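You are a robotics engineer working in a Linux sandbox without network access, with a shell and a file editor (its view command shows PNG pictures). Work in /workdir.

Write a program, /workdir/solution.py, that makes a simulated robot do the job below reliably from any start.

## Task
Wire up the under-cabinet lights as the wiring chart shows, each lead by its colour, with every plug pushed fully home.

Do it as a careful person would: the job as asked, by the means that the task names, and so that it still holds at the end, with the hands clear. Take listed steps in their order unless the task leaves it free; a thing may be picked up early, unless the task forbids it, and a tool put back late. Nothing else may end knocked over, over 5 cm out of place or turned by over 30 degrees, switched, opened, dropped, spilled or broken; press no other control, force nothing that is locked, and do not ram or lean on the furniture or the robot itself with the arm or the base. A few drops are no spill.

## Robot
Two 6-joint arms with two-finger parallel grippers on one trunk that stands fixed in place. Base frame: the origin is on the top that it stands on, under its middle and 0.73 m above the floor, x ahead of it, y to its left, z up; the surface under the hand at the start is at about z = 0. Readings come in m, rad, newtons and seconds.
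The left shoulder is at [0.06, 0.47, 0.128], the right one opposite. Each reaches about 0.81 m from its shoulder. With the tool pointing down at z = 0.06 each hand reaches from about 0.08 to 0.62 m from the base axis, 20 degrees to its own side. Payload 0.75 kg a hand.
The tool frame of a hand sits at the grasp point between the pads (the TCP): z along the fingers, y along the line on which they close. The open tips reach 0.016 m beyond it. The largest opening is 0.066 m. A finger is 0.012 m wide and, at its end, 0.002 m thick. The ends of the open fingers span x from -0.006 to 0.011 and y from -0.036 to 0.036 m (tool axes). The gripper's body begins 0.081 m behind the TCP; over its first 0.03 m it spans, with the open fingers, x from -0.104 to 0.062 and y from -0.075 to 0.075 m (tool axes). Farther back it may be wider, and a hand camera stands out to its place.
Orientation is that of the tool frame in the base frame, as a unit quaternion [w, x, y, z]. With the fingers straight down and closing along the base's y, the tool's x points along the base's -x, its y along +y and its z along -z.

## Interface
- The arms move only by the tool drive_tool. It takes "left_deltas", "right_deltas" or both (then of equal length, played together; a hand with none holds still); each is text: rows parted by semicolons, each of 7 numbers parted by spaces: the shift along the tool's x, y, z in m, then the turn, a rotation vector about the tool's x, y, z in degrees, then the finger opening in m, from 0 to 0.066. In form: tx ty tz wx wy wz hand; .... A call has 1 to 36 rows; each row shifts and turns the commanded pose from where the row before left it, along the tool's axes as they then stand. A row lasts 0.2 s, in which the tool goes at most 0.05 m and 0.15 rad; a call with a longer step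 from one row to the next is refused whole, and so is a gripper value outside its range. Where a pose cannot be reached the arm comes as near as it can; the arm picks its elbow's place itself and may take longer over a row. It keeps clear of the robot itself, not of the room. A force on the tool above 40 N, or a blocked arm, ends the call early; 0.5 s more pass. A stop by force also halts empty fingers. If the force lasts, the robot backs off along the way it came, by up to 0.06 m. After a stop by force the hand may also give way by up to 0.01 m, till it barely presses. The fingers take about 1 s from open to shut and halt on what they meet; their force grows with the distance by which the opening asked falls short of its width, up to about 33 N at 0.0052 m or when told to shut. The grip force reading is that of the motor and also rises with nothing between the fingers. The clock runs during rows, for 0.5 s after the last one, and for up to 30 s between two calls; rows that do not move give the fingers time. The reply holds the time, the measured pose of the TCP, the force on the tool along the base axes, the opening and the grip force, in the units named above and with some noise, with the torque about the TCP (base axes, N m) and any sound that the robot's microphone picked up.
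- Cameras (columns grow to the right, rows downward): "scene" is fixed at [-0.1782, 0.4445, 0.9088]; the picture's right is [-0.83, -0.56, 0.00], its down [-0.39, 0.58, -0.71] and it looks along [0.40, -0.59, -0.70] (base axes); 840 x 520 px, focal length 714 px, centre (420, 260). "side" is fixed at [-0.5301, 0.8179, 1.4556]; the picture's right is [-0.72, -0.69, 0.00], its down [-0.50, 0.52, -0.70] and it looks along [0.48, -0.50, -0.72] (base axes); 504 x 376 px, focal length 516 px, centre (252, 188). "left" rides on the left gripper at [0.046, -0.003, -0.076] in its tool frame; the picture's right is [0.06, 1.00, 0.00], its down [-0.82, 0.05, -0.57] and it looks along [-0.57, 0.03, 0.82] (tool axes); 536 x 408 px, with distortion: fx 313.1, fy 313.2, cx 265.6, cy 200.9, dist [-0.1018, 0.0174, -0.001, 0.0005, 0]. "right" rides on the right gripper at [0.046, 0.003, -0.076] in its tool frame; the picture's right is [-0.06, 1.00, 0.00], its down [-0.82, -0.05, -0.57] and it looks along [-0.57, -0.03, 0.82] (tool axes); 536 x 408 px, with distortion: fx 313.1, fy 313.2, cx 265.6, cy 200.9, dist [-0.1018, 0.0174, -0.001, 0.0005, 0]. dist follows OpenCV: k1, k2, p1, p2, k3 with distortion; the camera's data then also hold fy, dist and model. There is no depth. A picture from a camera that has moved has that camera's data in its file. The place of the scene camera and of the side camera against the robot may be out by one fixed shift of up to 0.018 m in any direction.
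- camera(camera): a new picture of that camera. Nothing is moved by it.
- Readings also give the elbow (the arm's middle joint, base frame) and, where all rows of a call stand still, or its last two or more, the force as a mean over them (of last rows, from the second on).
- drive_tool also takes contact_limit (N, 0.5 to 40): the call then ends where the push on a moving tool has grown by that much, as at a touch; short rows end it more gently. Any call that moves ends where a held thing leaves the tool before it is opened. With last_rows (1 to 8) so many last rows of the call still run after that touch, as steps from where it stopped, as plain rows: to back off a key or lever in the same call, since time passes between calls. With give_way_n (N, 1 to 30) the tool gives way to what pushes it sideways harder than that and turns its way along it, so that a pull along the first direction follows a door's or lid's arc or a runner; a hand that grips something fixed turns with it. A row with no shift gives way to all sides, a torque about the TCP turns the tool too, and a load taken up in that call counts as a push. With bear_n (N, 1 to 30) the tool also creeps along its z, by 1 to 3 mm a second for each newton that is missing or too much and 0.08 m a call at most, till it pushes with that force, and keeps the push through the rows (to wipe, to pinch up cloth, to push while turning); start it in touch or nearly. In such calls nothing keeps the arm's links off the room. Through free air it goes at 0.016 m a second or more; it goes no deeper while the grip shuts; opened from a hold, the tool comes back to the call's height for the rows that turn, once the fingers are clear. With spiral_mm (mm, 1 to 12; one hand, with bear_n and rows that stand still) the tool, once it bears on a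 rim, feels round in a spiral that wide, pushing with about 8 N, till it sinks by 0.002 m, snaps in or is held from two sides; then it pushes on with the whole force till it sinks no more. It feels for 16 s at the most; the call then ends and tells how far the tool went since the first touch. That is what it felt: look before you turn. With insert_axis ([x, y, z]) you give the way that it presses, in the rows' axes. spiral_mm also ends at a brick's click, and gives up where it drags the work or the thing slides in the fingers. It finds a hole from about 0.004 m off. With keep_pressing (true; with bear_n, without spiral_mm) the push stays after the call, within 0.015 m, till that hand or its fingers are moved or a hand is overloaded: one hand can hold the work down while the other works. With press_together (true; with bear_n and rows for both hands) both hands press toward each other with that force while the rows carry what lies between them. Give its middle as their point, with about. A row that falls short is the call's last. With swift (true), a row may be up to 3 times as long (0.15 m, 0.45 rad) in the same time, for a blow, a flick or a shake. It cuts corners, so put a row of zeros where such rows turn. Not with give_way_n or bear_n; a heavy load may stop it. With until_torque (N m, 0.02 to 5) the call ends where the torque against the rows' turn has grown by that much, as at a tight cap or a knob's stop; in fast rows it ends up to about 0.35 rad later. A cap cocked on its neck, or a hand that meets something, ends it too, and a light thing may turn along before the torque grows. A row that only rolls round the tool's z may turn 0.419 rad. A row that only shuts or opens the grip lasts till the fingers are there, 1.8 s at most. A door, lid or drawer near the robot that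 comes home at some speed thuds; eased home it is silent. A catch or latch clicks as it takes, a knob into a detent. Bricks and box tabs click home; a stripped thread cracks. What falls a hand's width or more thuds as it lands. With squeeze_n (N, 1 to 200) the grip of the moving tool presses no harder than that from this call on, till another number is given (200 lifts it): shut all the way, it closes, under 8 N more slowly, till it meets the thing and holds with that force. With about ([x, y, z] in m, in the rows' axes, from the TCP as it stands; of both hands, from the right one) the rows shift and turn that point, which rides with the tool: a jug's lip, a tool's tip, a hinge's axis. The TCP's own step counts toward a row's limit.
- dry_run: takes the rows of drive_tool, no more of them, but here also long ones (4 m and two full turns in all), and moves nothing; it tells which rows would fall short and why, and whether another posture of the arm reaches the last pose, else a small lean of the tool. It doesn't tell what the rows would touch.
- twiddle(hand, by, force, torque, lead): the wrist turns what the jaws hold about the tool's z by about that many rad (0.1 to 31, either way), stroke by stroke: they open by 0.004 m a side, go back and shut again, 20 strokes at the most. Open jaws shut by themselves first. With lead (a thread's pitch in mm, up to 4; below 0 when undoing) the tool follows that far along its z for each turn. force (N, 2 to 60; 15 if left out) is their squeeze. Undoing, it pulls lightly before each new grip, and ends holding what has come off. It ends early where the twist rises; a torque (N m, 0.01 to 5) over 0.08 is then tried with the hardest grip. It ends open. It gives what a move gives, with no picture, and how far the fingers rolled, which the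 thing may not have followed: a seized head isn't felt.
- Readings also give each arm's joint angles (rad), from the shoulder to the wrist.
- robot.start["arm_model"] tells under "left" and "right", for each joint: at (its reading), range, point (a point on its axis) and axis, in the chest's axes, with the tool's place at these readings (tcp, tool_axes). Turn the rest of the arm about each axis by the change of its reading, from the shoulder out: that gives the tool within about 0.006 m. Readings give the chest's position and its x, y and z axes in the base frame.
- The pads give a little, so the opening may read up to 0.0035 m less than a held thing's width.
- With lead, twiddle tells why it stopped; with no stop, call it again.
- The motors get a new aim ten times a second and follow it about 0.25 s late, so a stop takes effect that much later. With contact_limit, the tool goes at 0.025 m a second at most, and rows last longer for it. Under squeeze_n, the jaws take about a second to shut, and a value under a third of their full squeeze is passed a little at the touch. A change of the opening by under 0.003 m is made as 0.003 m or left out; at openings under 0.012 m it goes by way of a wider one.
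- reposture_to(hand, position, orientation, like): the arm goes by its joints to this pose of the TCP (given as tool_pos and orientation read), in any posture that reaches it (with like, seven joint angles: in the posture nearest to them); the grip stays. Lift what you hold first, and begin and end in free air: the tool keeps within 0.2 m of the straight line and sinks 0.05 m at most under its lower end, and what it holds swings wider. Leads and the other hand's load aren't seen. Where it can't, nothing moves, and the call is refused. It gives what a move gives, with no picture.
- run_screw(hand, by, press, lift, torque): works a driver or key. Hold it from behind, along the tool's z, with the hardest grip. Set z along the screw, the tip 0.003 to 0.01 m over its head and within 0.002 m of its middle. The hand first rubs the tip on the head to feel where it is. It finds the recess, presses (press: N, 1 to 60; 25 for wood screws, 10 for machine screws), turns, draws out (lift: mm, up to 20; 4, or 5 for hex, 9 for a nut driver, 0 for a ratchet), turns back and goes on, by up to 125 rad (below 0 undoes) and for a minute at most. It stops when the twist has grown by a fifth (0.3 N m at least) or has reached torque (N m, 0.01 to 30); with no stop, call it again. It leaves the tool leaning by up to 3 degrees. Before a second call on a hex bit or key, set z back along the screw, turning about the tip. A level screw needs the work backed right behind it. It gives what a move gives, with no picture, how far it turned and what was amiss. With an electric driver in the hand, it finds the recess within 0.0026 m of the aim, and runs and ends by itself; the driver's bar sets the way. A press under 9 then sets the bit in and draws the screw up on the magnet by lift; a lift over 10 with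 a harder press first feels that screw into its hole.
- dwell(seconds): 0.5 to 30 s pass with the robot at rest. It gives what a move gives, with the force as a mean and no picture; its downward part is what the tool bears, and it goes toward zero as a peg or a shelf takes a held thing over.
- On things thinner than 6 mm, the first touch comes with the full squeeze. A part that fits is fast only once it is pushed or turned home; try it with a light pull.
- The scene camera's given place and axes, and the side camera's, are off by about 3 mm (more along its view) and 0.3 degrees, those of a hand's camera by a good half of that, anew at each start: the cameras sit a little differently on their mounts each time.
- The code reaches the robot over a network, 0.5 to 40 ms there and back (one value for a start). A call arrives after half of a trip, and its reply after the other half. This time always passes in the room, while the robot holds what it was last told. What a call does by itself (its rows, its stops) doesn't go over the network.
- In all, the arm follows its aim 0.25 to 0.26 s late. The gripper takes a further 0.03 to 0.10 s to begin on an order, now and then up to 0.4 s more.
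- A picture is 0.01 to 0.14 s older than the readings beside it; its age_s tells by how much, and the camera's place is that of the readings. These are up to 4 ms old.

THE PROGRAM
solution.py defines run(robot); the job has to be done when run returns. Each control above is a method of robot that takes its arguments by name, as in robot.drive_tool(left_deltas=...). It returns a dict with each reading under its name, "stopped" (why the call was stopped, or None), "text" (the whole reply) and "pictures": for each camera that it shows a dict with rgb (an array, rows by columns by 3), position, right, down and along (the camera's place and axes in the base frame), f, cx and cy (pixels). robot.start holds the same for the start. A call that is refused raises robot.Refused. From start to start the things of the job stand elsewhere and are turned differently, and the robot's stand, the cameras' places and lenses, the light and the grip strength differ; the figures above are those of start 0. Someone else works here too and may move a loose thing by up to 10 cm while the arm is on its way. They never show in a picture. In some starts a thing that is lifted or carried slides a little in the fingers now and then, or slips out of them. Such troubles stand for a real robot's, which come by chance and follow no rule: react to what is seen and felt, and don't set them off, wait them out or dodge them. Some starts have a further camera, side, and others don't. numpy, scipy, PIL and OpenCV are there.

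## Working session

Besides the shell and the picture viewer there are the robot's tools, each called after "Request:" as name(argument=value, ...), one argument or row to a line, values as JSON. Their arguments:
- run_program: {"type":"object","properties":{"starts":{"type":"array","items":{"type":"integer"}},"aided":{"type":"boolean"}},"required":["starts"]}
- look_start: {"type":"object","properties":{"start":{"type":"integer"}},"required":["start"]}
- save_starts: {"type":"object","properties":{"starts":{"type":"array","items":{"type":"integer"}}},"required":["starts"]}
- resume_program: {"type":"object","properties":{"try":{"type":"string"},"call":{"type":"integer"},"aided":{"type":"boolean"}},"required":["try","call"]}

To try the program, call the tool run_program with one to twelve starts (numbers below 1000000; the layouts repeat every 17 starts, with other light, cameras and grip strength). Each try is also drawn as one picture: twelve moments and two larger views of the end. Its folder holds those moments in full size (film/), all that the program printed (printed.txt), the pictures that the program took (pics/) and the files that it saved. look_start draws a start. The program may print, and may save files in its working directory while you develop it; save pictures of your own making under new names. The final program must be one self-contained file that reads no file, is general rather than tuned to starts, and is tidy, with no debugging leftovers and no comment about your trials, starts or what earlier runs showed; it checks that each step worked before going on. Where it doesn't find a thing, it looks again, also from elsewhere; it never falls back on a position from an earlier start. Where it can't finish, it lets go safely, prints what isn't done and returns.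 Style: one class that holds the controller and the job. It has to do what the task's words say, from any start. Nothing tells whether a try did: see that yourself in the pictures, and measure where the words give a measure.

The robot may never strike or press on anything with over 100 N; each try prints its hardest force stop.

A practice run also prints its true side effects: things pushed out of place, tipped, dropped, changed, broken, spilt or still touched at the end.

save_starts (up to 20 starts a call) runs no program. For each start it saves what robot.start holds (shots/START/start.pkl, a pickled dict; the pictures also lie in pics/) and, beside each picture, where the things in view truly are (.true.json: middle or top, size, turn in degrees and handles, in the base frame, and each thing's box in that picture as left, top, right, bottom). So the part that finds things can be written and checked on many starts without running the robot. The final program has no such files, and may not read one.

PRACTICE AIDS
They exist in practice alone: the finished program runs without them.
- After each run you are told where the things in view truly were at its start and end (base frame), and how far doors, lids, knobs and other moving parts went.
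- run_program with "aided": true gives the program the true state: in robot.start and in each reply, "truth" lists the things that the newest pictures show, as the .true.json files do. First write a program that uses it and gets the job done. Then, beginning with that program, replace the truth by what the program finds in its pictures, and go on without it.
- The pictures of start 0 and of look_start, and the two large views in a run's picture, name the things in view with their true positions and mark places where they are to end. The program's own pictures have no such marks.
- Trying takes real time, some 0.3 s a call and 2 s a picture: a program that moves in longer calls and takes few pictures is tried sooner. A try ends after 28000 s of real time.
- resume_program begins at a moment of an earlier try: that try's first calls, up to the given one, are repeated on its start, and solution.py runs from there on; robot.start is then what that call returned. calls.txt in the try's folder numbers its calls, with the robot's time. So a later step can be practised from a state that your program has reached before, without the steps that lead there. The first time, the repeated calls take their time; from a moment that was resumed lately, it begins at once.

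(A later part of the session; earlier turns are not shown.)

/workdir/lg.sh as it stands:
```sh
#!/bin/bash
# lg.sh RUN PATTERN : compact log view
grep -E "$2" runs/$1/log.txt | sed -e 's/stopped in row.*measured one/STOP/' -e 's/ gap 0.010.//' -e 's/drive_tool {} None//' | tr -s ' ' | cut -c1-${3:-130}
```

Request:
run_program(
  starts=[119,120,121,122,124,126,127,129,131,132,134,135],
  aided=true,
)

```text
start 119: the program ran to its end; ended at 755 s after 575 calls; force stops 0; side effects: none; picture: runs/013_start119/film.png
truly, at the start (base frame, m): black lead middle [0.325, -0.023, 0.003]; black plug middle [0.41, -0.026, 0.006], turned -127.0 degrees; black plug middle [0.379, -0.068, 0.006], turned -127.0 degrees; white lead middle [0.236, 0.062, 0.003]; white plug middle [0.317, 0.058, 0.006], turned -112.0 degrees; white plug middle [0.298, 0.01, 0.006], turned -112.0 degrees; red lead middle [0.261, -0.553, 0.002]; red plug middle [0.355, -0.49, 0.006], turned -69.0 degrees; red plug middle [0.373, -0.538, 0.006], turned -69.0 degrees; blue lead middle [0.3, -0.232, 0.002]; blue plug middle [0.4, -0.191, 0.006], turned -74.0 degrees; blue plug middle [0.414, -0.241, 0.006], turned -74.0 degrees; yellow lead middle [0.209, -0.288, 0.002]; yellow plug middle [0.321, -0.278, 0.006], turned -98.0 degrees; yellow plug middle [0.314, -0.33, 0.006], turned -98.0 degrees; hot water header middle [0.409, 0.527, 0.026], turned -90.0 degrees
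truly, at the end (base frame, m): black lead middle [0.371, -0.01, 0.015]; black plug middle [0.441, 0.045, 0.026], turned -90.0 degrees; black plug middle [0.441, -0.03, 0.025], turned -90.0 degrees; white lead middle [0.365, -0.1, 0.018]; white plug middle [0.441, -0.07, 0.026], turned -90.0 degrees; white plug middle [0.44, -0.132, 0.026], turned -90.0 degrees; red lead middle [0.351, -0.294, 0.011]; red plug middle [0.441, -0.172, 0.026], turned -89.0 degrees; red plug middle [0.44, -0.417, 0.026], turned -90.0 degrees; blue lead middle [0.335, -0.261, 0.013]; blue plug middle [0.441, -0.212, 0.026], turned -89.0 degrees; blue plug middle [0.441, -0.325, 0.026], turned -90.0 degrees; yellow lead middle [0.355, -0.38, 0.013]; yellow plug middle [0.441, -0.252, 0.026], turned -89.0 degrees; yellow plug middle [0.44, -0.509, 0.026], turned -90.0 degrees; blue handled valve middle [0.314, 0.3, 0.03], turned -102.0 degrees

start 120: the program ran to its end; ended at 870 s after 635 calls; force stops 0; side effects: none; picture: runs/013_start120/film.png
truly, at the start (base frame, m): black lead middle [0.25, -0.155, 0.003]; black plug middle [0.298, -0.09, 0.006], turned -55.0 degrees; black plug middle [0.328, -0.133, 0.006], turned -55.0 degrees; white lead middle [0.301, 0.067, 0.003]; white plug middle [0.381, 0.06, 0.006], turned -114.0 degrees; white plug middle [0.36, 0.012, 0.006], turned -114.0 degrees; red lead middle [0.285, -0.456, 0.002]; red plug middle [0.389, -0.412, 0.006], turned -80.0 degrees; red plug middle [0.398, -0.463, 0.006], turned -80.0 degrees; blue lead middle [0.309, -0.111, 0.005]; blue plug middle [0.418, -0.083, 0.006], turned -93.0 degrees; blue plug middle [0.415, -0.135, 0.006], turned -93.0 degrees; yellow lead middle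 [0.215, -0.306, 0.002]; yellow plug middle [0.326, -0.325, 0.006], turned -113.0 degrees; yellow plug middle [0.305, -0.373, 0.006], turned -113.0 degrees; hot water header middle [0.409, 0.527, 0.026], turned -90.0 degrees
truly, at the end (base frame, m): black lead middle [0.365, 0.007, 0.015]; black plug middle [0.44, 0.045, 0.026], turned -90.0 degrees; black plug middle [0.441, -0.03, 0.026], turned -90.0 degrees; white lead middle [0.365, -0.1, 0.018]; white plug middle [0.441, -0.07, 0.026], turned -90.0 degrees; white plug middle [0.441, -0.132, 0.026], turned -90.0 degrees; red lead middle [0.352, -0.294, 0.011]; red plug middle [0.441, -0.172, 0.026], turned -89.0 degrees; red plug middle [0.441, -0.417, 0.026], turned -90.0 degrees; blue lead middle [0.334, -0.272, 0.013]; blue plug middle [0.44, -0.212, 0.026], turned -90.0 degrees; blue plug middle [0.441, -0.325, 0.026], turned -90.0 degrees; yellow lead middle [0.355, -0.38, 0.013]; yellow plug middle [0.441, -0.252, 0.026], turned -89.0 degrees; yellow plug middle [0.441, -0.509, 0.026], turned -90.0 degrees; hot water header middle [0.409, 0.527, 0.026], turned -90.0 degrees

start 121: the program ran to its end; ended at 694 s after 516 calls; force stops 0; side effects: none; picture: runs/013_start121/film.png
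truly, at the start (base frame, m): black lead middle [0.307, -0.127, 0.003]; black plug middle [0.381, -0.095, 0.006], turned -85.0 degrees; black plug middle [0.385, -0.147, 0.006], turned -85.0 degrees; white lead middle [0.19, 0.023, 0.003]; white plug middle [0.271, 0.032, 0.006], turned -102.0 degrees; white plug middle [0.26, -0.019, 0.006], turned -102.0 degrees; red lead middle [0.271, -0.542, 0.002]; red plug middle [0.367, -0.482, 0.006], turned -72.0 degrees; red plug middle [0.384, -0.531, 0.006], turned -72.0 degrees; blue lead middle [0.257, -0.19, 0.002]; blue plug middle [0.365, -0.221, 0.006], turned -120.0 degrees; blue plug middle [0.339, -0.266, 0.006], turned -120.0 degrees; yellow lead middle [0.317, -0.249, 0.003]; yellow plug middle [0.43, -0.25, 0.006], turned -104.0 degrees; yellow plug middle [0.417, -0.3, 0.006], turned -104.0 degrees; hot water header middle [0.409, 0.527, 0.026], turned -90.0 degrees
truly, at the end (base frame, m): black lead middle [0.366, 0.008, 0.016]; black plug middle [0.441, 0.045, 0.026], turned -90.0 degrees; black plug middle [0.441, -0.03, 0.026], turned -90.0 degrees; white lead middle [0.365, -0.101, 0.02]; white plug middle [0.44, -0.07, 0.027], turned -91.0 degrees; white plug middle [0.441, -0.132, 0.026], turned -90.0 degrees; red lead middle [0.352, -0.294, 0.011]; red plug middle [0.44, -0.172, 0.026], turned -89.0 degrees; red plug middle [0.441, -0.417, 0.026], turned -90.0 degrees; blue lead middle [0.334, -0.271, 0.013]; blue plug middle [0.441, -0.212, 0.026], turned -91.0 degrees; blue plug middle [0.441, -0.325, 0.026], turned -90.0 degrees; yellow lead middle [0.355, -0.38, 0.013]; yellow plug middle [0.441, -0.252, 0.026], turned -90.0 degrees; yellow plug middle [0.44, -0.509, 0.026], turned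 -91.0 degrees; hot water header middle [0.409, 0.527, 0.026], turned -90.0 degrees

start 122: the program ran to its end; ended at 11 s after 6 calls; force stops 0; side effects: none; picture: runs/013_start122/film.png
truly, at the start (base frame, m): black lead middle [0.325, 0.019, 0.003]; black plug middle [0.401, 0.045, 0.006], turned -89.0 degrees; black plug middle [0.402, -0.007, 0.006], turned -89.0 degrees; white lead middle [0.347, 0.133, 0.003]; white plug middle [0.426, 0.146, 0.006], turned -99.0 degrees; white plug middle [0.418, 0.094, 0.006], turned -99.0 degrees; red lead middle [0.295, -0.458, 0.002]; red plug middle [0.405, -0.438, 0.006], turned -93.0 degrees; red plug middle [0.403, -0.49, 0.006], turned -93.0 degrees; blue lead middle [0.279, -0.25, 0.002]; blue plug middle [0.355, -0.167, 0.006], turned -56.0 degrees; blue plug middle [0.384, -0.21, 0.006], turned -56.0 degrees; yellow lead middle [0.287, -0.351, 0.002]; yellow plug middle [0.371, -0.276, 0.006], turned -61.0 degrees; yellow plug middle [0.396, -0.321, 0.006], turned -61.0 degrees; blue tube middle [0.3, 0.262, 0.051], turned -90.0 degrees
truly, at the end (base frame, m): black lead middle [0.325, 0.019, 0.003]; black plug middle [0.401, 0.045, 0.006], turned -89.0 degrees; black plug middle [0.402, -0.007, 0.006], turned -89.0 degrees; white lead middle [0.347, 0.133, 0.003]; white plug middle [0.426, 0.146, 0.006], turned -99.0 degrees; white plug middle [0.418, 0.094, 0.006], turned -99.0 degrees; red lead middle [0.295, -0.458, 0.002]; red plug middle [0.405, -0.438, 0.006], turned -93.0 degrees; red plug middle [0.403, -0.49, 0.006], turned -93.0 degrees; blue lead middle [0.279, -0.25, 0.002]; blue plug middle [0.355, -0.167, 0.006], turned -56.0 degrees; blue plug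 middle [0.384, -0.21, 0.006], turned -56.0 degrees; yellow lead middle [0.287, -0.351, 0.002]; yellow plug middle [0.371, -0.276, 0.006], turned -61.0 degrees; yellow plug middle [0.396, -0.321, 0.006], turned -61.0 degrees; blue tube middle [0.3, 0.262, 0.051], turned -90.0 degrees
Trouble: the hand cannot get there
Not done: the black lead is not plugged into 'supply out'.
Not done: the black lead is not plugged into 'dimmer in'.
Not done: the white lead is not plugged into 'dimmer out'.
Not done: the white lead is not plugged into 'splitter in'.
Not done: the red lead is not plugged into 'splitter A'.
Not done: the blue lead is not plugged into 'splitter B'.
Not done: the yellow lead is not plugged into 'splitter C'.
Not done: the blue lead is not plugged into 'sink light'.
Not done: the red lead is not plugged into 'range light'.
Not done: the yellow lead is not plugged into 'pantry light'.

start 124: the program ran to its end; ended at 732 s after 555 calls; force stops 0; side effects: none; picture: runs/013_start124/film.png
truly, at the start (base frame, m): black lead middle [0.274, -0.059, 0.003]; black plug middle [0.349, -0.088, 0.006], turned -130.0 degrees; black plug middle [0.316, -0.128, 0.006], turned -130.0 degrees; white lead middle [0.303, 0.092, 0.003]; white plug middle [0.381, 0.115, 0.006], turned -92.0 degrees; white plug middle [0.379, 0.063, 0.006], turned -92.0 degrees; red lead middle [0.278, -0.453, 0.002]; red plug middle [0.386, -0.42, 0.006], turned -86.0 degrees; red plug middle [0.389, -0.472, 0.006], turned -86.0 degrees; blue lead middle [0.269, -0.163, 0.002]; blue plug middle [0.379, -0.186, 0.006], turned -115.0 degrees; blue plug middle [0.357, -0.233, 0.006], turned -115.0 degrees; yellow lead middle [0.301, -0.321, 0.002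]; yellow plug middle [0.406, -0.279, 0.006], turned -81.0 degrees; yellow plug middle [0.413, -0.33, 0.006], turned -81.0 degrees; hot water header middle [0.409, 0.527, 0.026], turned -90.0 degrees
truly, at the end (base frame, m): black lead middle [0.366, 0.007, 0.016]; black plug middle [0.441, 0.045, 0.026], turned -90.0 degrees; black plug middle [0.441, -0.03, 0.026], turned -90.0 degrees; white lead middle [0.365, -0.1, 0.018]; white plug middle [0.441, -0.07, 0.026], turned -90.0 degrees; white plug middle [0.441, -0.132, 0.026], turned -90.0 degrees; red lead middle [0.351, -0.294, 0.011]; red plug middle [0.441, -0.172, 0.026], turned -89.0 degrees; red plug middle [0.44, -0.417, 0.026], turned -90.0 degrees; blue lead middle [0.334, -0.27, 0.012]; blue plug middle [0.441, -0.212, 0.026], turned -90.0 degrees; blue plug middle [0.441, -0.325, 0.026], turned -90.0 degrees; yellow lead middle [0.355, -0.379, 0.012]; yellow plug middle [0.441, -0.252, 0.026], turned -90.0 degrees; yellow plug middle [0.441, -0.509, 0.026], turned -91.0 degrees; blue handled valve middle [0.314, 0.3, 0.03], turned -102.0 degrees

start 126: the program ran to its end; ended at 866 s after 651 calls; force stops 0; side effects: none; picture: runs/013_start126/film.png
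truly, at the start (base frame, m): black lead middle [0.244, -0.17, 0.003]; black plug middle [0.324, -0.155, 0.006], turned -98.0 degrees; black plug middle [0.316, -0.207, 0.006], turned -98.0 degrees; white lead middle [0.315, -0.066, 0.003]; white plug middle [0.387, -0.029, 0.006], turned -82.0 degrees; white plug middle [0.394, -0.081, 0.006], turned -82.0 degrees; red lead middle [0.296, -0.478, 0.002]; red plug middle [0.391, -0.417, 0.006], turned -71.0 degrees; red plug middle [0.408, -0.467, 0.006], turned -71.0 degrees; blue lead middle [0.318, -0.183, 0.004]; blue plug middle [0.416, -0.137, 0.006], turned -74.0 degrees; blue plug middle [0.43, -0.187, 0.006], turned -74.0 degrees; yellow lead middle [0.301, -0.321, 0.002]; yellow plug middle [0.413, -0.315, 0.006], turned -100.0 degrees; yellow plug middle [0.404, -0.366, 0.006], turned -100.0 degrees; hot water header middle [0.409, 0.527, 0.026], turned -90.0 degrees
truly, at the end (base frame, m): black lead middle [0.366, 0.007, 0.016]; black plug middle [0.441, 0.045, 0.026], turned -90.0 degrees; black plug middle [0.441, -0.031, 0.026], turned -88.0 degrees; white lead middle [0.365, -0.101, 0.018]; white plug middle [0.441, -0.07, 0.026], turned -90.0 degrees; white plug middle [0.441, -0.132, 0.026], turned -90.0 degrees; red lead middle [0.352, -0.294, 0.01]; red plug middle [0.441, -0.172, 0.026], turned -89.0 degrees; red plug middle [0.441, -0.417, 0.026], turned -91.0 degrees; blue lead middle [0.352, -0.257, 0.015]; blue plug middle [0.441, -0.325, 0.026], turned -91.0 degrees; blue plug middle [0.441, -0.212, 0.026], turned -90.0 degrees; yellow lead middle [0.355, -0.38, 0.012]; yellow plug middle [0.441, -0.252, 0.026], turned -89.0 degrees; yellow plug middle [0.441, -0.509, 0.026],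 turned -91.0 degrees; blue handled valve middle [0.239, 0.298, 0.03], turned -82.0 degrees

start 127: the program ran to its end; ended at 865 s after 632 calls; force stops 0; side effects: none; picture: runs/013_start127/film.png
truly, at the start (base frame, m): black lead middle [0.292, -0.007, 0.003]; black plug middle [0.37, -0.03, 0.006], turned -125.0 degrees; black plug middle [0.34, -0.072, 0.006], turned -125.0 degrees; white lead middle [0.344, 0.089, 0.003]; white plug middle [0.425, 0.09, 0.006], turned -108.0 degrees; white plug middle [0.409, 0.04, 0.006], turned -108.0 degrees; red lead middle [0.304, -0.429, 0.002]; red plug middle [0.407, -0.475, 0.006], turned -128.0 degrees; red plug middle [0.376, -0.517, 0.006], turned -128.0 degrees; blue lead middle [0.276, -0.163, 0.002]; blue plug middle [0.388, -0.152, 0.006], turned -98.0 degrees; blue plug middle [0.381, -0.203, 0.006], turned -98.0 degrees; yellow lead middle [0.314, -0.245, 0.002]; yellow plug middle [0.426, -0.25, 0.006], turned -106.0 degrees; yellow plug middle [0.412, -0.3, 0.006], turned -106.0 degrees; hot water header middle [0.409, 0.527, 0.026], turned -90.0 degrees
truly, at the end (base frame, m): black lead middle [0.407, -0.032, 0.036]; black plug middle [0.441, 0.044, 0.026], turned -87.0 degrees; black plug middle [0.441, -0.03, 0.026], turned -90.0 degrees; white lead middle [0.365, -0.1, 0.018]; white plug middle [0.441, -0.07, 0.026], turned -90.0 degrees; white plug middle [0.441, -0.132, 0.026], turned -90.0 degrees; red lead middle [0.351, -0.294, 0.011]; red plug middle [0.441, -0.172, 0.026], turned -89.0 degrees; red plug middle [0.44, -0.417, 0.026], turned -91.0 degrees; blue lead middle [0.334, -0.27, 0.013]; blue plug middle [0.441, -0.212, 0.026], turned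 -90.0 degrees; blue plug middle [0.44, -0.325, 0.026], turned -90.0 degrees; yellow lead middle [0.355, -0.38, 0.013]; yellow plug middle [0.441, -0.252, 0.026], turned -89.0 degrees; yellow plug middle [0.441, -0.509, 0.026], turned -90.0 degrees; blue handled valve middle [0.314, 0.3, 0.03], turned -102.0 degrees

start 129: the program ran to its end; ended at 862 s after 618 calls; force stops 1, the hardest at 55 N; side effects: none; picture: runs/013_start129/film.png
truly, at the start (base frame, m): black lead middle [0.24, -0.087, 0.003]; black plug middle [0.319, -0.105, 0.006], turned -122.0 degrees; black plug middle [0.292, -0.149, 0.006], turned -122.0 degrees; white lead middle [0.259, 0.029, 0.003]; white plug middle [0.34, 0.025, 0.006], turned -111.0 degrees; white plug middle [0.321, -0.024, 0.006], turned -111.0 degrees; red lead middle [0.297, -0.57, 0.002]; red plug middle [0.377, -0.491, 0.006], turned -59.0 degrees; red plug middle [0.404, -0.535, 0.006], turned -59.0 degrees; blue lead middle [0.328, -0.156, 0.002]; blue plug middle [0.402, -0.065, 0.006], turned -78.0 degrees; blue plug middle [0.413, -0.116, 0.006], turned -78.0 degrees; yellow lead middle [0.189, -0.324, 0.002]; yellow plug middle [0.297, -0.294, 0.006], turned -88.0 degrees; yellow plug middle [0.299, -0.346, 0.006], turned -88.0 degrees; hot water header middle [0.409, 0.527, 0.026], turned -90.0 degrees
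truly, at the end (base frame, m): black lead middle [0.366, 0.009, 0.016]; black plug middle [0.441, 0.045, 0.026], turned -90.0 degrees; black plug middle [0.441, -0.03, 0.026], turned -91.0 degrees; white lead middle [0.365, -0.101, 0.017]; white plug middle [0.441, -0.07, 0.026], turned -90.0 degrees; white plug middle [0.441, -0.132, 0.026], turned -90.0 degrees; red lead middle [0.351, -0.294, 0.011]; red plug middle [0.441, -0.172, 0.026], turned -89.0 degrees; red plug middle [0.44, -0.417, 0.026], turned -91.0 degrees; blue lead middle [0.342, -0.297, 0.012]; blue plug middle [0.441, -0.212, 0.026], turned -90.0 degrees; blue plug middle [0.441, -0.325, 0.026], turned -90.0 degrees; yellow lead middle [0.355, -0.379, 0.013]; yellow plug middle [0.441, -0.252, 0.026], turned -90.0 degrees; yellow plug middle [0.44, -0.509, 0.026], turned -91.0 degrees; hot water header middle [0.409, 0.527, 0.026], turned -90.0 degrees

start 131: the program ran to its end; ended at 840 s after 622 calls; force stops 0; side effects: none; picture: runs/013_start131/film.png
truly, at the start (base frame, m): black lead middle [0.313, -0.069, 0.003]; black plug middle [0.369, -0.01, 0.006], turned -62.0 degrees; black plug middle [0.393, -0.056, 0.006], turned -61.0 degrees; white lead middle [0.28, 0.062, 0.003]; white plug middle [0.354, 0.095, 0.006], turned -85.0 degrees; white plug middle [0.359, 0.043, 0.006], turned -85.0 degrees; red lead middle [0.296, -0.423, 0.002]; red plug middle [0.409, -0.449, 0.006], turned -117.0 degrees; red plug middle [0.38, -0.493, 0.006], turned -111.0 degrees; blue lead middle [0.278, -0.254, 0.002]; blue plug middle [0.353, -0.17, 0.006], turned -55.0 degrees; blue plug middle [0.383, -0.213, 0.006], turned -55.0 degrees; yellow lead middle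 [0.263, -0.397, 0.003]; yellow plug middle [0.367, -0.353, 0.006], turned -81.0 degrees; yellow plug middle [0.376, -0.406, 0.006], turned -81.0 degrees; hot water header middle [0.409, 0.527, 0.026], turned -90.0 degrees
truly, at the end (base frame, m): black lead middle [0.366, 0.007, 0.018]; black plug middle [0.441, 0.045, 0.026], turned -90.0 degrees; black plug middle [0.441, -0.03, 0.027], turned -90.0 degrees; white lead middle [0.365, -0.101, 0.018]; white plug middle [0.441, -0.07, 0.026], turned -90.0 degrees; white plug middle [0.441, -0.132, 0.027], turned -90.0 degrees; red lead middle [0.352, -0.294, 0.011]; red plug middle [0.441, -0.172, 0.026], turned -90.0 degrees; red plug middle [0.44, -0.417, 0.026], turned -90.0 degrees; blue lead middle [0.334, -0.27, 0.012]; blue plug middle [0.441, -0.212, 0.026], turned -90.0 degrees; blue plug middle [0.44, -0.325, 0.026], turned -90.0 degrees; yellow lead middle [0.355, -0.38, 0.013]; yellow plug middle [0.44, -0.252, 0.026], turned -89.0 degrees; yellow plug middle [0.44, -0.509, 0.026], turned -90.0 degrees; blue handled valve middle [0.314, 0.3, 0.03], turned -102.0 degrees

start 132: the program ran to its end; ended at 807 s after 594 calls; force stops 0; side effects: none; picture: runs/013_start132/film.png
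truly, at the start (base frame, m): black lead middle [0.238, -0.135, 0.003]; black plug middle [0.316, -0.115, 0.006], turned -94.0 degrees; black plug middle [0.313, -0.167, 0.006], turned -94.0 degrees; white lead middle [0.326, 0.041, 0.003]; white plug middle [0.389, 0.092, 0.006], turned -70.0 degrees; white plug middle [0.407, 0.043, 0.006], turned -70.0 degrees; red lead middle [0.327, -0.572, 0.002]; red plug middle [0.41, -0.496, 0.006], turned -60.0 degrees; red plug middle [0.436, -0.541, 0.006], turned -60.0 degrees; blue lead middle [0.312, -0.207, 0.002]; blue plug middle [0.421, -0.173, 0.006], turned -88.0 degrees; blue plug middle [0.422, -0.225, 0.006], turned -88.0 degrees; yellow lead middle [0.32, -0.323, 0.002]; yellow plug middle [0.431, -0.344, 0.006], turned -114.0 degrees; yellow plug middle [0.41, -0.391, 0.006], turned -114.0 degrees; hot water header middle [0.409, 0.527, 0.026], turned -90.0 degrees
truly, at the end (base frame, m): black lead middle [0.366, 0.007, 0.016]; black plug middle [0.441, 0.045, 0.026], turned -90.0 degrees; black plug middle [0.44, -0.03, 0.026], turned -89.0 degrees; white lead middle [0.365, -0.101, 0.015]; white plug middle [0.44, -0.07, 0.026], turned -90.0 degrees; white plug middle [0.441, -0.132, 0.026], turned -90.0 degrees; red lead middle [0.351, -0.295, 0.011]; red plug middle [0.44, -0.172, 0.026], turned -89.0 degrees; red plug middle [0.441, -0.417, 0.026], turned -90.0 degrees; blue lead middle [0.334, -0.273, 0.013]; blue plug middle [0.441, -0.212, 0.026], turned -90.0 degrees; blue plug middle [0.441, -0.325, 0.026], turned -90.0 degrees; yellow lead middle [0.355, -0.38, 0.013]; yellow plug middle [0.441, -0.252, 0.026], turned -90.0 degrees; yellow plug middle [0.441, -0.509, 0.026], turned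 -91.0 degrees; blue handled valve middle [0.314, 0.3, 0.03], turned -102.0 degrees

start 134: the program ran to its end; ended at 2344 s after 1683 calls; force stops 14, the hardest at 61 N; side effects: none; picture: runs/013_start134/film.png
truly, at the start (base frame, m): black lead middle [0.319, -0.082, 0.003]; black plug middle [0.399, -0.08, 0.006], turned -108.0 degrees; black plug middle [0.384, -0.13, 0.006], turned -107.0 degrees; white lead middle [0.214, -0.01, 0.003]; white plug middle [0.281, 0.035, 0.006], turned -75.0 degrees; white plug middle [0.294, -0.015, 0.006], turned -75.0 degrees; red lead middle [0.321, -0.416, 0.003]; red plug middle [0.429, -0.441, 0.006], turned -119.0 degrees; red plug middle [0.408, -0.491, 0.006], turned -115.0 degrees; blue lead middle [0.325, -0.135, 0.003]; blue plug middle [0.428, -0.179, 0.006], turned -127.0 degrees; blue plug middle [0.397, -0.221, 0.006], turned -127.0 degrees; yellow lead middle [0.268, -0.399, 0.005]; yellow plug middle [0.353, -0.323, 0.006], turned -60.0 degrees; yellow plug middle [0.376, -0.373, 0.006], turned -63.0 degrees; hot water header middle [0.409, 0.527, 0.026], turned -90.0 degrees
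truly, at the end (base frame, m): black lead middle [0.366, 0.003, 0.016]; black plug middle [0.441, -0.03, 0.025], turned 0.0 degrees; black plug middle [0.44, 0.045, 0.025], turned 151.0 degrees; white lead middle [0.365, -0.101, 0.019]; white plug middle [0.441, -0.07, 0.027], turned -90.0 degrees; white plug middle [0.441, -0.132, 0.026], turned -90.0 degrees; red lead middle [0.354, -0.305, 0.017]; red plug middle [0.439, -0.172, 0.026], turned -90.0 degrees; red plug middle [0.44, -0.417, 0.026], turned -90.0 degrees; blue lead middle [0.337, -0.262, 0.015]; blue plug middle [0.441, -0.212, 0.026], turned -90.0 degrees; blue plug middle [0.441, -0.325, 0.026], turned -91.0 degrees; yellow lead middle [0.366, -0.374, 0.016]; yellow plug middle [0.441, -0.509, 0.026], turned 89.0 degrees; yellow plug middle [0.44, -0.252, 0.026], turned 106.0 degrees; hot water header middle [0.409, 0.527, 0.026], turned -90.0 degrees
d its limit at 40 N (the readings are from after the stop); the commanded pose is now the measured one
Trouble: stopped in row 5 (right hand): the force on the tool passed its limit at 50 N (the readings are from after the stop); the commanded pose is now the measured one
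Trouble: stopped in row 4 (right hand): the force on the tool passed its limit at 61 N (the readings are from after the stop); the commanded pose is now the measured one
Trouble: stopped in row 4 (right hand): the force on the tool passed its limit at 54 N (the readings are from after the stop); the commanded pose is now the measured one
Trouble: stopped in row 4 (right hand): the force on the tool passed its limit at 48 N (the readings are from after the stop); the commanded pose is now the measured one
Trouble: stopped in row 4 (right hand): the force on the tool passed its limit at 56 N (the readings are from after the stop); the commanded pose is now the measured one
Trouble: stopped in row 4 (right hand): the force on the tool passed its limit at 54 N (the readings are from after the stop); the commanded pose is now the measured one
Trouble: stopped in row 4 (right hand): the force on the tool passed its limit at 56 N (the readings are from after the stop); the commanded pose is now the measured one
Trouble: stopped in row 4 (right hand): the force on the tool passed its limit at 56 N (the readings are from after the stop); the commanded pose is now the measured one
Trouble: stopped in row 4 (right hand): the force on the tool passed its limit at 53 N (the readings are from after the stop); the commanded pose is now the measured one
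Trouble: stopped in row 4 (right hand): the force on the tool passed its limit at 49 N (the readings are from after the stop); the commanded pose is now the measured one
Trouble: the fingers have missed the cable
Trouble: the fingers have missed the cable
Trouble: the fingers have missed the cable
Trouble: the fingers have missed the cable
Trouble: the fingers have missed the cable
Trouble: the fingers have missed the cable
Trouble: the fingers have missed the cable
Trouble: the fingers have missed the cable
Trouble: the fingers have missed the cable
Trouble: the fingers have missed the cable
Trouble: the fingers have missed the cable
Trouble: the fingers have missed the cable
Trouble: the fingers have missed the cable
Trouble: the yellow plug cannot be reached
Trouble: the fingers have missed the cable
Trouble: the fingers hold more than the yellow plug

start 135: the program ran to its end; ended at 1102 s after 759 calls; force stops 0; side effects: none; picture: runs/013_start135/film.png
truly, at the start (base frame, m): black lead middle [0.236, -0.141, 0.003]; black plug middle [0.313, -0.117, 0.006], turned -91.0 degrees; black plug middle [0.312, -0.169, 0.006], turned -91.0 degrees; white lead middle [0.254, 0.018, 0.003]; white plug middle [0.333, 0.038, 0.006], turned -94.0 degrees; white plug middle [0.329, -0.014, 0.006], turned -94.0 degrees; red lead middle [0.322, -0.436, 0.002]; red plug middle [0.432, -0.411, 0.006], turned -90.0 degrees; red plug middle [0.432, -0.463, 0.006], turned -90.0 degrees; blue lead middle [0.306, -0.132, 0.006]; blue plug middle [0.415, -0.16, 0.006], turned -123.0 degrees; blue plug middle [0.386, -0.203, 0.006], turned -123.0 degrees; yellow lead middle [0.266, -0.273, 0.002]; yellow plug middle [0.377, -0.259, 0.006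], turned -96.0 degrees; yellow plug middle [0.372, -0.311, 0.006], turned -96.0 degrees; copper hammer arrester middle [0.465, 0.349, 0.05], turned -90.0 degrees
truly, at the end (base frame, m): black lead middle [0.377, 0.072, 0.028]; black plug middle [0.441, 0.095, 0.026], turned 90.0 degrees; black plug middle [0.441, 0.02, 0.027], turned 90.0 degrees; white lead middle [0.365, -0.051, 0.017]; white plug middle [0.441, -0.02, 0.026], turned -90.0 degrees; white plug middle [0.441, -0.082, 0.026], turned -90.0 degrees; red lead middle [0.351, -0.244, 0.011]; red plug middle [0.441, -0.122, 0.026], turned -90.0 degrees; red plug middle [0.44, -0.367, 0.026], turned -90.0 degrees; blue lead middle [0.336, -0.223, 0.014]; blue plug middle [0.441, -0.162, 0.026], turned -90.0 degrees; blue plug middle [0.441, -0.275, 0.026], turned -90.0 degrees; yellow lead middle [0.355, -0.33, 0.013]; yellow plug middle [0.441, -0.202, 0.026], turned -90.0 degrees; yellow plug middle [0.441, -0.459, 0.026], turned -90.0 degrees; blue handled valve middle [0.389, 0.349, 0.03], turned -86.0 degrees
```

```bash
cd /workdir; cat runs/013_start122/log.txt | cut -c1-400; echo; for r in 119 120 121 124 126 127 129 131 132 135; do echo == $r; ./lg.sh 013_start$r "DRAW|TROUBLE|SNAG|PRESS|RESYNC|HIDDEN|END|SHORT|EMPTY" 150; done
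```

```text
1   move r to [-80.0 -100.0 220.0] err [0.5 -0.0 -4.4] F [-1.6 -0.7  2.3] gap 0.0659 sag [-0.7 -6.9 -0.5 2.2 -1.6 -2.5]
2   look r 1 sh 0.88 sup 368 sur 1.1 so 6
   call 3 drive_tool {} None ['right hand out of reach, approached as far as the arm can: row 6 (row 6: the arm would meet the other arm; short by 0.008 m and 0.0 rad)']
3 TROUBLE in follow the hand cannot get there
4   move r to [-139.0 -229.2 300.0] err [-3.4 0.9 0.2] F [ 1.5  1.2 -4.1] gap 0.0659 sag [3.8 2.1 -9.5 -6.8 6.4 1.8]
5 RESYNC
END 0 0 calls 6 clock 11.0 cpu 3

== 119
23 DRAW yellow (-141,-98,-9) cable 243 ideal 191 [-318.3 -46.5 16.0] -> [-422.1 -68.8 16.0] right tilt 0 [-3.7 0.0 10.0] cost 0.0 crowd 0.0
51 DRAW blue (-40,-9,15) cable 243 ideal 191 [-224.6 -16.4 16.0] -> [-389.3 60.3 16.0] right tilt 0 [3.7 0.0 10.0] cost 0.0 crowd 0.0
356 DRAW white (-156,243,-18) cable 179 ideal 129 [-259.7 310.5 16.0] -> [-322.9 328.4 16.0] right tilt 0 [-3.4 1.6 10.0] cost 0.7 crowd 0.0
END 10 10 calls 575 clock 755.4 cpu 106
== 120
29 DRAW yellow (-149,-141,-24) cable 243 ideal 191 [-308.8 -46.3 16.0] -> [-387.2 -43.8 16.0] right tilt 0 [-3.7 0.0 10.0] cost 0.0 crowd 0.0
358 DRAW white (-94,244,-24) cable 179 ideal 129 [-192.5 300.3 15.8] -> [-300.8 263.1 15.8] right tilt -14 [5.8 2.7 9.8] cost 1.1 crowd 0.0
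411 DRAW black (-127,85,24) cable 111 ideal 60 [-178.2 64.1 16.0] -> [-252.6 86.5 16.0] right tilt 0 [3.7 0.0 10.0] cost 0.0 crowd 0.0
END 10 10 calls 635 clock 869.9 cpu 150
== 121
19 DRAW yellow (-36,-69,-15) cable 243 ideal 191 [-210.5 -11.1 16.0] -> [-415.3 -40.5 16.0] right tilt 0 [-3.7 0.0 10.0] cost 0.1 crowd 0.1
50 DRAW blue (-117,-35,-21) cable 243 ideal 191 [-271.1 56.5 16.0] -> [-387.6 47.6 16.0] right tilt 0 [-3.4 1.6 10.0] cost 0.6 crowd 0.0
END 10 10 calls 516 clock 694.2 cpu 109
== 124
19 DRAW yellow (-40,-98,9) cable 243 ideal 191 [-218.7 -115.6 16.0] -> [-380.9 -28.9 16.0] right tilt 0 [3.7 0.0 10.0] cost 0.0 crowd 0.0
49 DRAW blue (-97,-2,-24) cable 243 ideal 191 [-252.8 97.6 16.0] -> [-388.5 78.1 16.0] right tilt 0 [-3.4 1.6 10.0] cost 0.6 crowd 0.0
329 DRAW white (-75,295,-3) cable 179 ideal 129 [-191.8 315.9 15.8] -> [-308.7 316.7 15.8] right tilt -14 [5.8 2.7 9.8] cost 1.1 crowd 0.0
END 10 10 calls 555 clock 731.5 cpu 104
== 126
17 DRAW yellow (-49,-134,-9) cable 243 ideal 191 [-227.3 -79.7 16.0] -> [-391.6 -57.6 16.0] right tilt 0 [-3.7 0.0 10.0] cost 0.0 crowd 0.0
43 DRAW black (-138,26,-6) cable 179 ideal 129 [-253.8 61.1 16.0] -> [-357.4 47.8 16.0] right tilt 0 [3.7 0.0 10.0] cost 0.5 crowd 0.0
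84 DRAW blue (-86,36,6) cable 243 ideal 191 [-224.9 15.4 15.8] -> [-333.7 156.2 15.8] right tilt -15 [6.4 0.0 9.8] cost 0.5 crowd 0.0
280 DRAW blue (-211,92,-33) cable 111 ideal 60 [-258.8 119.7 16.0] -> [-274.0 178.9 16.0] right tilt 0 [3.7 0.0 10.0] cost 0.0 crowd 0.0
355 DRAW blue (-232,-23,-126) cable 111 ideal 60 [-185.5 40.4 16.0] -> [-157.8 -100.0 16.0] right tilt 0 [-3.7 0.0 10.0] cost 0.1 crowd 0.1
424 DRAW white (-59,152,9) cable 179 ideal 129 [-183.7 155.7 17.7] -> [-313.3 178.1 17.7] right tilt -15 [-0.7 0.0 11.7] cost 0.5 crowd 0.0
END 10 10 calls 651 clock 865.9 cpu 120
== 127
19 DRAW yellow (-42,-69,-18) cable 243 ideal 191 [-212.6 5.1 16.0] -> [-391.8 -39.8 16.0] right tilt 0 [-3.7 0.0 10.0] cost 0.0 crowd 0.0
50 DRAW blue (-73,28,-9) cable 243 ideal 191 [-252.3 73.8 17.7] -> [-422.1 54.7 17.7] right tilt -15 [-0.7 0.0 11.7] cost 0.6 crowd 0.0
340 DRAW white (-45,272,-18) cable 179 ideal 129 [-155.0 329.4 17.7] -> [-214.4 402.9 17.7] left tilt -15 [-0.7 0.0 11.7] cost 1.0 crowd 0.0
453 DRAW white (-123,314,-39) cable 111 ideal 60 [-167.8 346.2 16.0] -> [-237.8 312.2 16.0] left tilt 0 [3.7 0.0 10.0] cost 0.5 crowd 0.0
END 10 10 calls 632 clock 864.8 cpu 133
== 129
28 DRAW yellow (-154,-113,3) cable 243 ideal 191 [-340.0 -89.6 16.0] -> [-427.1 -18.5 16.0] right tilt 0 [-3.7 0.0 10.0] cost 0.1 crowd 0.1
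44 RESYNC
68 DRAW black (-163,83,-33) cable 179 ideal 129 [-252.3 170.4 16.0] -> [-356.9 108.5 16.0] right tilt 0 [-3.7 0.0 10.0] cost 0.0 crowd 0.0
408 DRAW white (-132,209,-21) cable 179 ideal 129 [-237.1 261.7 18.1] -> [-318.9 230.5 18.1] right tilt -30 [2.7 -0.0 12.1] cost 1.0 crowd 0.0
END 10 10 calls 618 clock 862.1 cpu 137
== 131
26 DRAW yellow (-78,-174,9) cable 243 ideal 191 [-258.6 -152.7 15.8] -> [-440.0 -42.6 15.8] right tilt 15 [-6.4 0.0 9.8] cost 0.9 crowd 0.4
69 DRAW blue (-72,19,36) cable 243 ideal 191 [-224.1 -75.0 16.0] -> [-380.6 39.0 16.0] right tilt 0 [3.7 0.0 10.0] cost 0.0 crowd 0.0
410 DRAW white (-94,275,6) cable 179 ideal 129 [-215.2 279.0 15.8] -> [-310.2 295.7 15.8] right tilt -15 [6.4 0.0 9.8] cost 0.5 crowd 0.0
END 10 10 calls 622 clock 839.7 cpu 128
== 132
19 DRAW yellow (-44,-159,-24) cable 243 ideal 191 [-203.0 -62.7 16.0] -> [-388.8 -40.6 16.0] right tilt 0 [-3.7 0.0 10.0] cost 0.0 crowd 0.0
54 DRAW blue (-31,7,3) cable 243 ideal 191 [-216.6 15.7 16.0] -> [-393.1 36.5 16.0] right tilt 0 [-3.7 0.0 10.0] cost 0.0 crowd 0.0
86 DRAW black (-169,62,-15) cable 179 ideal 129 [-269.2 127.8 17.7] -> [-323.8 153.0 17.7] right tilt -14 [-0.6 -0.3 11.7] cost 1.1 crowd 0.0
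369 DRAW white (-47,275,21) cable 179 ideal 129 [-167.0 251.0 16.0] -> [-310.8 296.5 16.0] right tilt 0 [3.7 0.0 10.0] cost 0.0 crowd 0.0
END 10 10 calls 594 clock 806.9 cpu 110
== 135
17 DRAW yellow (-83,-129,-6) cable 243 ideal 191 [-262.2 -92.5 16.0] -> [-385.2 -99.5 16.0] right tilt 0 [-3.7 0.0 10.0] cost 0.0 crowd 0.0
44 DRAW blue (-68,-22,-33) cable 243 ideal 191 [-213.7 47.1 16.0] -> [-381.9 -3.5 16.0] right tilt 0 [3.7 0.0 10.0] cost 0.0 crowd 0.0
71 DRAW black (-147,12,18) cable 179 ideal 129 [-273.7 -15.8 15.8] -> [-331.5 229.5 15.8] right tilt -14 [5.8 2.7 9.8] cost 1.1 crowd 0.0
422 DRAW blue (-263,169,114) cable 111 ideal 60 [-244.1 117.2 16.0] -> [-128.2 125.9 16.0] right tilt 0 [3.7 0.0 10.0] cost 4.1 crowd 4.1
459 DRAW blue (-169,159,132) cable 111 ideal 60 [-148.1 135.7 16.0] -> [-231.0 88.4 16.0] right tilt 0 [3.7 0.0 10.0] cost 2.3 crowd 2.3
530 DRAW white (-122,168,-9) cable 179 ideal 129 [-243.3 195.8 18.1] -> [-327.0 192.0 18.1] right tilt -30 [2.7 -0.0 12.1] cost 1.0 crowd 0.0
END 10 10 calls 759 clock 1102.1 cpu 191
```

```bash
cd /workdir; ./lg.sh 013_start134 "CHOOSE|DRAW|TROUBLE|SNAG|PUSHED|PRESS|RESYNC|HIDDEN|END|SHORT|EMPTY" 150 | head -150
```

```text
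16 CHOOSE red (-24,-209,-27) splitter A
35 DRAW yellow (-78,-141,27) cable 243 ideal 191 [-218.9 -214.7 16.0] -> [-352.0 -18.5 16.0] right tilt 0 [3.7 0.0 10.0] cost 0.0 crowd 0.0
64 CHOOSE red (-114,-161,-27) splitter A
67 DRAW blue (-57,11,-36) cable 243 ideal 191 [-192.0 139.4 16.0] -> [-390.7 35.5 16.0] right tilt 0 [-3.7 0.0 10.0] cost 0.1 crowd 0.1
94 CHOOSE red (-114,-161,-27) splitter A
127 PUSHED splitter A True
160 CHOOSE red (-130,-188,-69) range light
195 PUSHED range light True
204 CHOOSE yellow (-82,-80,0) splitter C
230 PUSHED splitter C True
263 CHOOSE yellow (-22,-33,-24) pantry light
268 DRAW yellow (-23,-35,-27) cable 111 ideal 60 [-58.0 -18.7 16.0] -> [-235.4 -33.6 16.0] right tilt 0 [-3.7 0.0 10.0] cost 0.3 crowd 0.3
278 TROUBLE in follow STOP
283 RESYNC
288 CHOOSE yellow (-26,-40,-30) pantry light
293 DRAW yellow (-28,-41,-27) cable 111 ideal 60 [-77.7 -16.9 16.0] -> [-252.6 -42.4 16.0] right tilt 0 [3.7 0.0 10.0] cost 0.2 crowd 0.2
307 SNAG
316 CHOOSE yellow (-75,-38,18) pantry light
324 TROUBLE in pick the fingers hold more than the yellow plug
331 CHOOSE yellow (-75,-38,18) pantry light
339 TROUBLE in pick the fingers hold more than the yellow plug
346 CHOOSE yellow (-74,-39,15) pantry light
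351 DRAW yellow (-76,-38,18) cable 111 ideal 60 [-106.0 -46.6 16.0] -> [-228.3 -37.5 16.0] right tilt 0 [3.7 0.0 10.0] cost 0.6 crowd 0.6
364 SNAG
371 CHOOSE yellow (-93,-53,30) pantry light
379 TROUBLE in pick the fingers hold more than the yellow plug
386 CHOOSE yellow (-165,-105,-72) pantry light
394 TROUBLE in pick the fingers hold more than the yellow plug
401 CHOOSE yellow (-93,-53,24) pantry light
409 TROUBLE in pick the fingers hold more than the yellow plug
416 CHOOSE yellow (-92,-55,24) pantry light
421 DRAW yellow (-93,-55,24) cable 111 ideal 60 [-121.7 -67.4 16.0] -> [-228.5 -53.8 16.0] right tilt 0 [3.7 0.0 10.0] cost 0.0 crowd 0.0
439 RESYNC
442 CHOOSE yellow (-200,-118,-30) pantry light
473 PUSHED pantry light True
480 CHOOSE blue (-193,47,6) sink light
510 PUSHED sink light True
543 CHOOSE blue (-173,78,54) splitter B
548 DRAW blue (-173,77,54) cable 111 ideal 60 [-217.1 11.5 16.0] -> [-263.1 -85.2 16.0] right tilt 0 [3.7 0.0 10.0] cost 2.6 crowd 2.6
593 CHOOSE blue (-233,-16,66) splitter B
598 DRAW blue (-232,-14,66) cable 111 ideal 60 [-253.2 -112.4 16.0] -> [-165.7 -160.8 16.0] right tilt 0 [3.7 0.0 10.0] cost 0.1 crowd 0.1
642 CHOOSE blue (-200,-63,102) splitter B
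647 DRAW blue (-200,-63,102) cable 111 ideal 60 [-192.9 -93.4 16.0] -> [-258.5 14.1 16.0] right tilt 0 [3.7 0.0 10.0] cost 4.0 crowd 4.0
693 CHOOSE blue (-261,46,96) splitter B
698 DRAW blue (-260,47,93) cable 111 ideal 60 [-251.8 -47.7 16.0] -> [-114.8 50.6 16.0] right tilt 0 [3.7 0.0 10.0] cost 2.6 crowd 2.6
719 CHOOSE blue (-179,111,114) splitter B
724 DRAW blue (-179,111,114) cable 111 ideal 60 [-156.6 52.0 16.0] -> [-268.9 -39.7 16.0] right tilt 0 [3.7 0.0 10.0] cost 0.1 crowd 0.1
767 CHOOSE blue (-261,20,111) splitter B
807 PUSHED splitter B True
836 CHOOSE black (-285,2,162) supply out
839 DRAW white (-158,217,15) cable 179 ideal 129 [-263.8 194.7 15.8] -> [-335.9 239.8 15.8] right tilt -15 [6.4 0.0 9.8] cost 0.5 crowd 0.0
876 CHOOSE black (-284,-1,147) supply out
944 PUSHED supply out True
951 CHOOSE black (-139,57,-105) dimmer in
990 PUSHED dimmer in True
995 CHOOSE white (-231,222,-9) splitter in
1030 PUSHED splitter in True
1035 CHOOSE white (-172,233,102) dimmer out
1072 PUSHED dimmer out True
1089 DEPTH splitter C 13.4 sh 0.11 sup 16 EMPTY
1099 CHOOSE yellow (-98,-139,-42) splitter C
1105 DRAW yellow (-98,-139,-42) cable 91 ideal 60 [-128.5 -114.4 16.0] -> [-237.0 -141.2 16.0] right tilt 0 [3.7 0.0 10.0] cost 4.3 crowd 4.3
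1115 TROUBLE in follow STOP
1119 TROUBLE in follow STOP
1120 TROUBLE in follow STOP
1121 TROUBLE in follow STOP
1122 TROUBLE in follow STOP
1123 TROUBLE in follow STOP
1124 TROUBLE in follow STOP
1125 TROUBLE in follow STOP
1126 TROUBLE in follow STOP
1127 TROUBLE in follow STOP
1128 TROUBLE in follow STOP
1130 RESYNC
1131 CHOOSE yellow (-212,-111,-147) splitter C
1137 DRAW yellow (-212,-110,-150) cable 111 ideal 60 [-169.6 -84.7 15.8] -> [-258.3 -186.6 15.8] right tilt 15 [-6.4 0.0 9.8] cost 0.5 crowd 0.0
1160 CHOOSE yellow (-143,-227,-180) splitter C
1167 DRAW yellow (-143,-227,177) cable 111 ideal 60 [-82.1 -218.3 16.0] -> [-218.7 -275.6 16.0] right tilt 0 [-3.7 0.0 10.0] cost 0.0 crowd 0.0
1184 TROUBLE in pinch_cable the fingers have missed the cable
1186 CHOOSE yellow (-139,-228,-174) splitter C
1193 DRAW yellow (-141,-229,-174) cable 111 ideal 60 [-80.5 -215.4 16.0] -> [-219.0 -276.7 16.0] right tilt 0 [-3.7 0.0 10.0] cost 0.0 crowd 0.0
1210 TROUBLE in pinch_cable the fingers have missed the cable
1212 CHOOSE yellow (-139,-228,-174) splitter C
1219 DRAW yellow (-140,-228,-177) cable 111 ideal 60 [-79.7 -214.3 16.0] -> [-219.2 -275.2 16.0] right tilt 0 [-3.7 0.0 10.0] cost 0.0 crowd 0.0
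1237 TROUBLE in pinch_cable the fingers have missed the cable
1239 CHOOSE yellow (-139,-229,-174) splitter C
1246 DRAW yellow (-140,-228,-177) cable 111 ideal 60 [-79.8 -214.3 16.0] -> [-219.2 -275.2 16.0] right tilt 0 [-3.7 0.0 10.0] cost 0.0 crowd 0.0
1262 TROUBLE in pinch_cable the fingers have missed the cable
1264 CHOOSE yellow (-138,-229,-174) splitter C
1271 DRAW yellow (-140,-230,-174) cable 111 ideal 60 [-80.3 -214.1 16.0] -> [-219.2 -277.0 16.0] right tilt 0 [-3.7 0.0 10.0] cost 0.0 crowd 0.0
1288 TROUBLE in pinch_cable the fingers have missed the cable
1290 CHOOSE yellow (-138,-231,-174) splitter C
1297 DRAW yellow (-139,-231,-171) cable 111 ideal 60 [-79.3 -214.6 16.0] -> [-219.3 -277.8 16.0] right tilt 0 [-3.7 0.0 10.0] cost 0.1 crowd 0.1
1314 TROUBLE in pinch_cable the fingers have missed the cable
1316 CHOOSE yellow (-137,-230,-171) splitter C
1323 DRAW yellow (-139,-231,-171) cable 111 ideal 60 [-79.9 -213.0 16.0] -> [-219.3 -277.8 16.0] right tilt 0 [-3.7 0.0 10.0] cost 0.0 crowd 0.0
1340 TROUBLE in pinch_cable the fingers have missed the cable
1342 CHOOSE yellow (-137,-230,-174) splitter C
1349 DRAW yellow (-138,-231,-171) cable 111 ideal 60 [-78.9 -213.0 16.0] -> [-219.4 -277.5 16.0] right tilt 0 [-3.7 0.0 10.0] cost 0.1 crowd 0.1
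1368 TROUBLE in pinch_cable the fingers have missed the cable
1370 CHOOSE yellow (-137,-230,-174) splitter C
1377 DRAW yellow (-138,-231,-171) cable 111 ideal 60 [-78.8 -213.3 16.0] -> [-219.4 -277.5 16.0] right tilt 0 [-3.7 0.0 10.0] cost 0.0 crowd 0.0
1393 TROUBLE in pinch_cable the fingers have missed the cable
1395 CHOOSE yellow (-137,-230,-168) splitter C
1402 DRAW yellow (-139,-231,-168) cable 111 ideal 60 [-80.6 -210.5 16.0] -> [-219.3 -277.6 16.0] right tilt 0 [-3.7 0.0 10.0] cost 0.0 crowd 0.0
1419 TROUBLE in pinch_cable the fingers have missed the cable
1421 CHOOSE yellow (-137,-230,-171) splitter C
1428 DRAW yellow (-138,-232,-168) cable 111 ideal 60 [-79.6 -211.5 16.0] -> [-219.5 -278.3 16.0] right tilt 0 [-3.7 0.0 10.0] cost 0.0 crowd 0.0
1445 TROUBLE in pinch_cable the fingers have missed the cable
1447 CHOOSE yellow (-137,-230,-171) splitter C
1454 DRAW yellow (-138,-231,-171) cable 111 ideal 60 [-79.4 -211.4 16.0] -> [-219.5 -277.1 16.0] right tilt 0 [-3.7 0.0 10.0] cost 0.0 crowd 0.0
1470 TROUBLE in pinch_cable the fingers have missed the cable
1472 CHOOSE yellow (-136,-231,-168) splitter C
1479 DRAW yellow (-138,-232,-168) cable 111 ideal 60 [-80.1 -210.3 16.0] -> [-219.5 -278.3 16.0] right tilt 0 [-3.7 0.0 10.0] cost 0.0 crowd 0.0
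1497 TROUBLE in pinch_cable the fingers have missed the cable
1499 CHOOSE yellow (-137,-230,-168) splitter C
1503 TROUBLE in pick the yellow plug cannot be reached
1505 CHOOSE yellow (-137,-230,-168) splitter C
1512 DRAW yellow (-137,-231,-165) cable 111 ideal 60 [-79.4 -208.5 16.0] -> [-219.5 -277.1 16.0] right tilt 0 [-3.7 0.0 10.0] cost 0.1 crowd 0.1
1528 TROUBLE in pinch_cable the fingers have missed the cable
1530 CHOOSE yellow (-135,-230,-162) splitter C
1538 TROUBLE in pick the fingers hold more than the yellow plug
1543 CHOOSE yellow (-135,-230,-162) splitter C
1608 PUSHED splitter C False
1611 DEPTH splitter C 6.9 sh 1.00 sup 142 SHORT
1611 PRESS splitter C
1613 DEPTH splitter C 7.6 sh 1.00 sup 146 SHORT
1616 DEPTH splitter C 7.3 sh 1.00 sup 146 SHORT
1618 DEPTH splitter C 7.1 sh 1.00 sup 146 SHORT
1623 PUSHED splitter C True
1644 DEPTH range light 10.0 sh 0.00 sup 0 EMPTY
1648 RESYNC
1651 CHOOSE red (-65,-176,-9) range light
1678 PUSHED range light True
END 10 10 calls 1683 clock 2343.6 cpu 362
```

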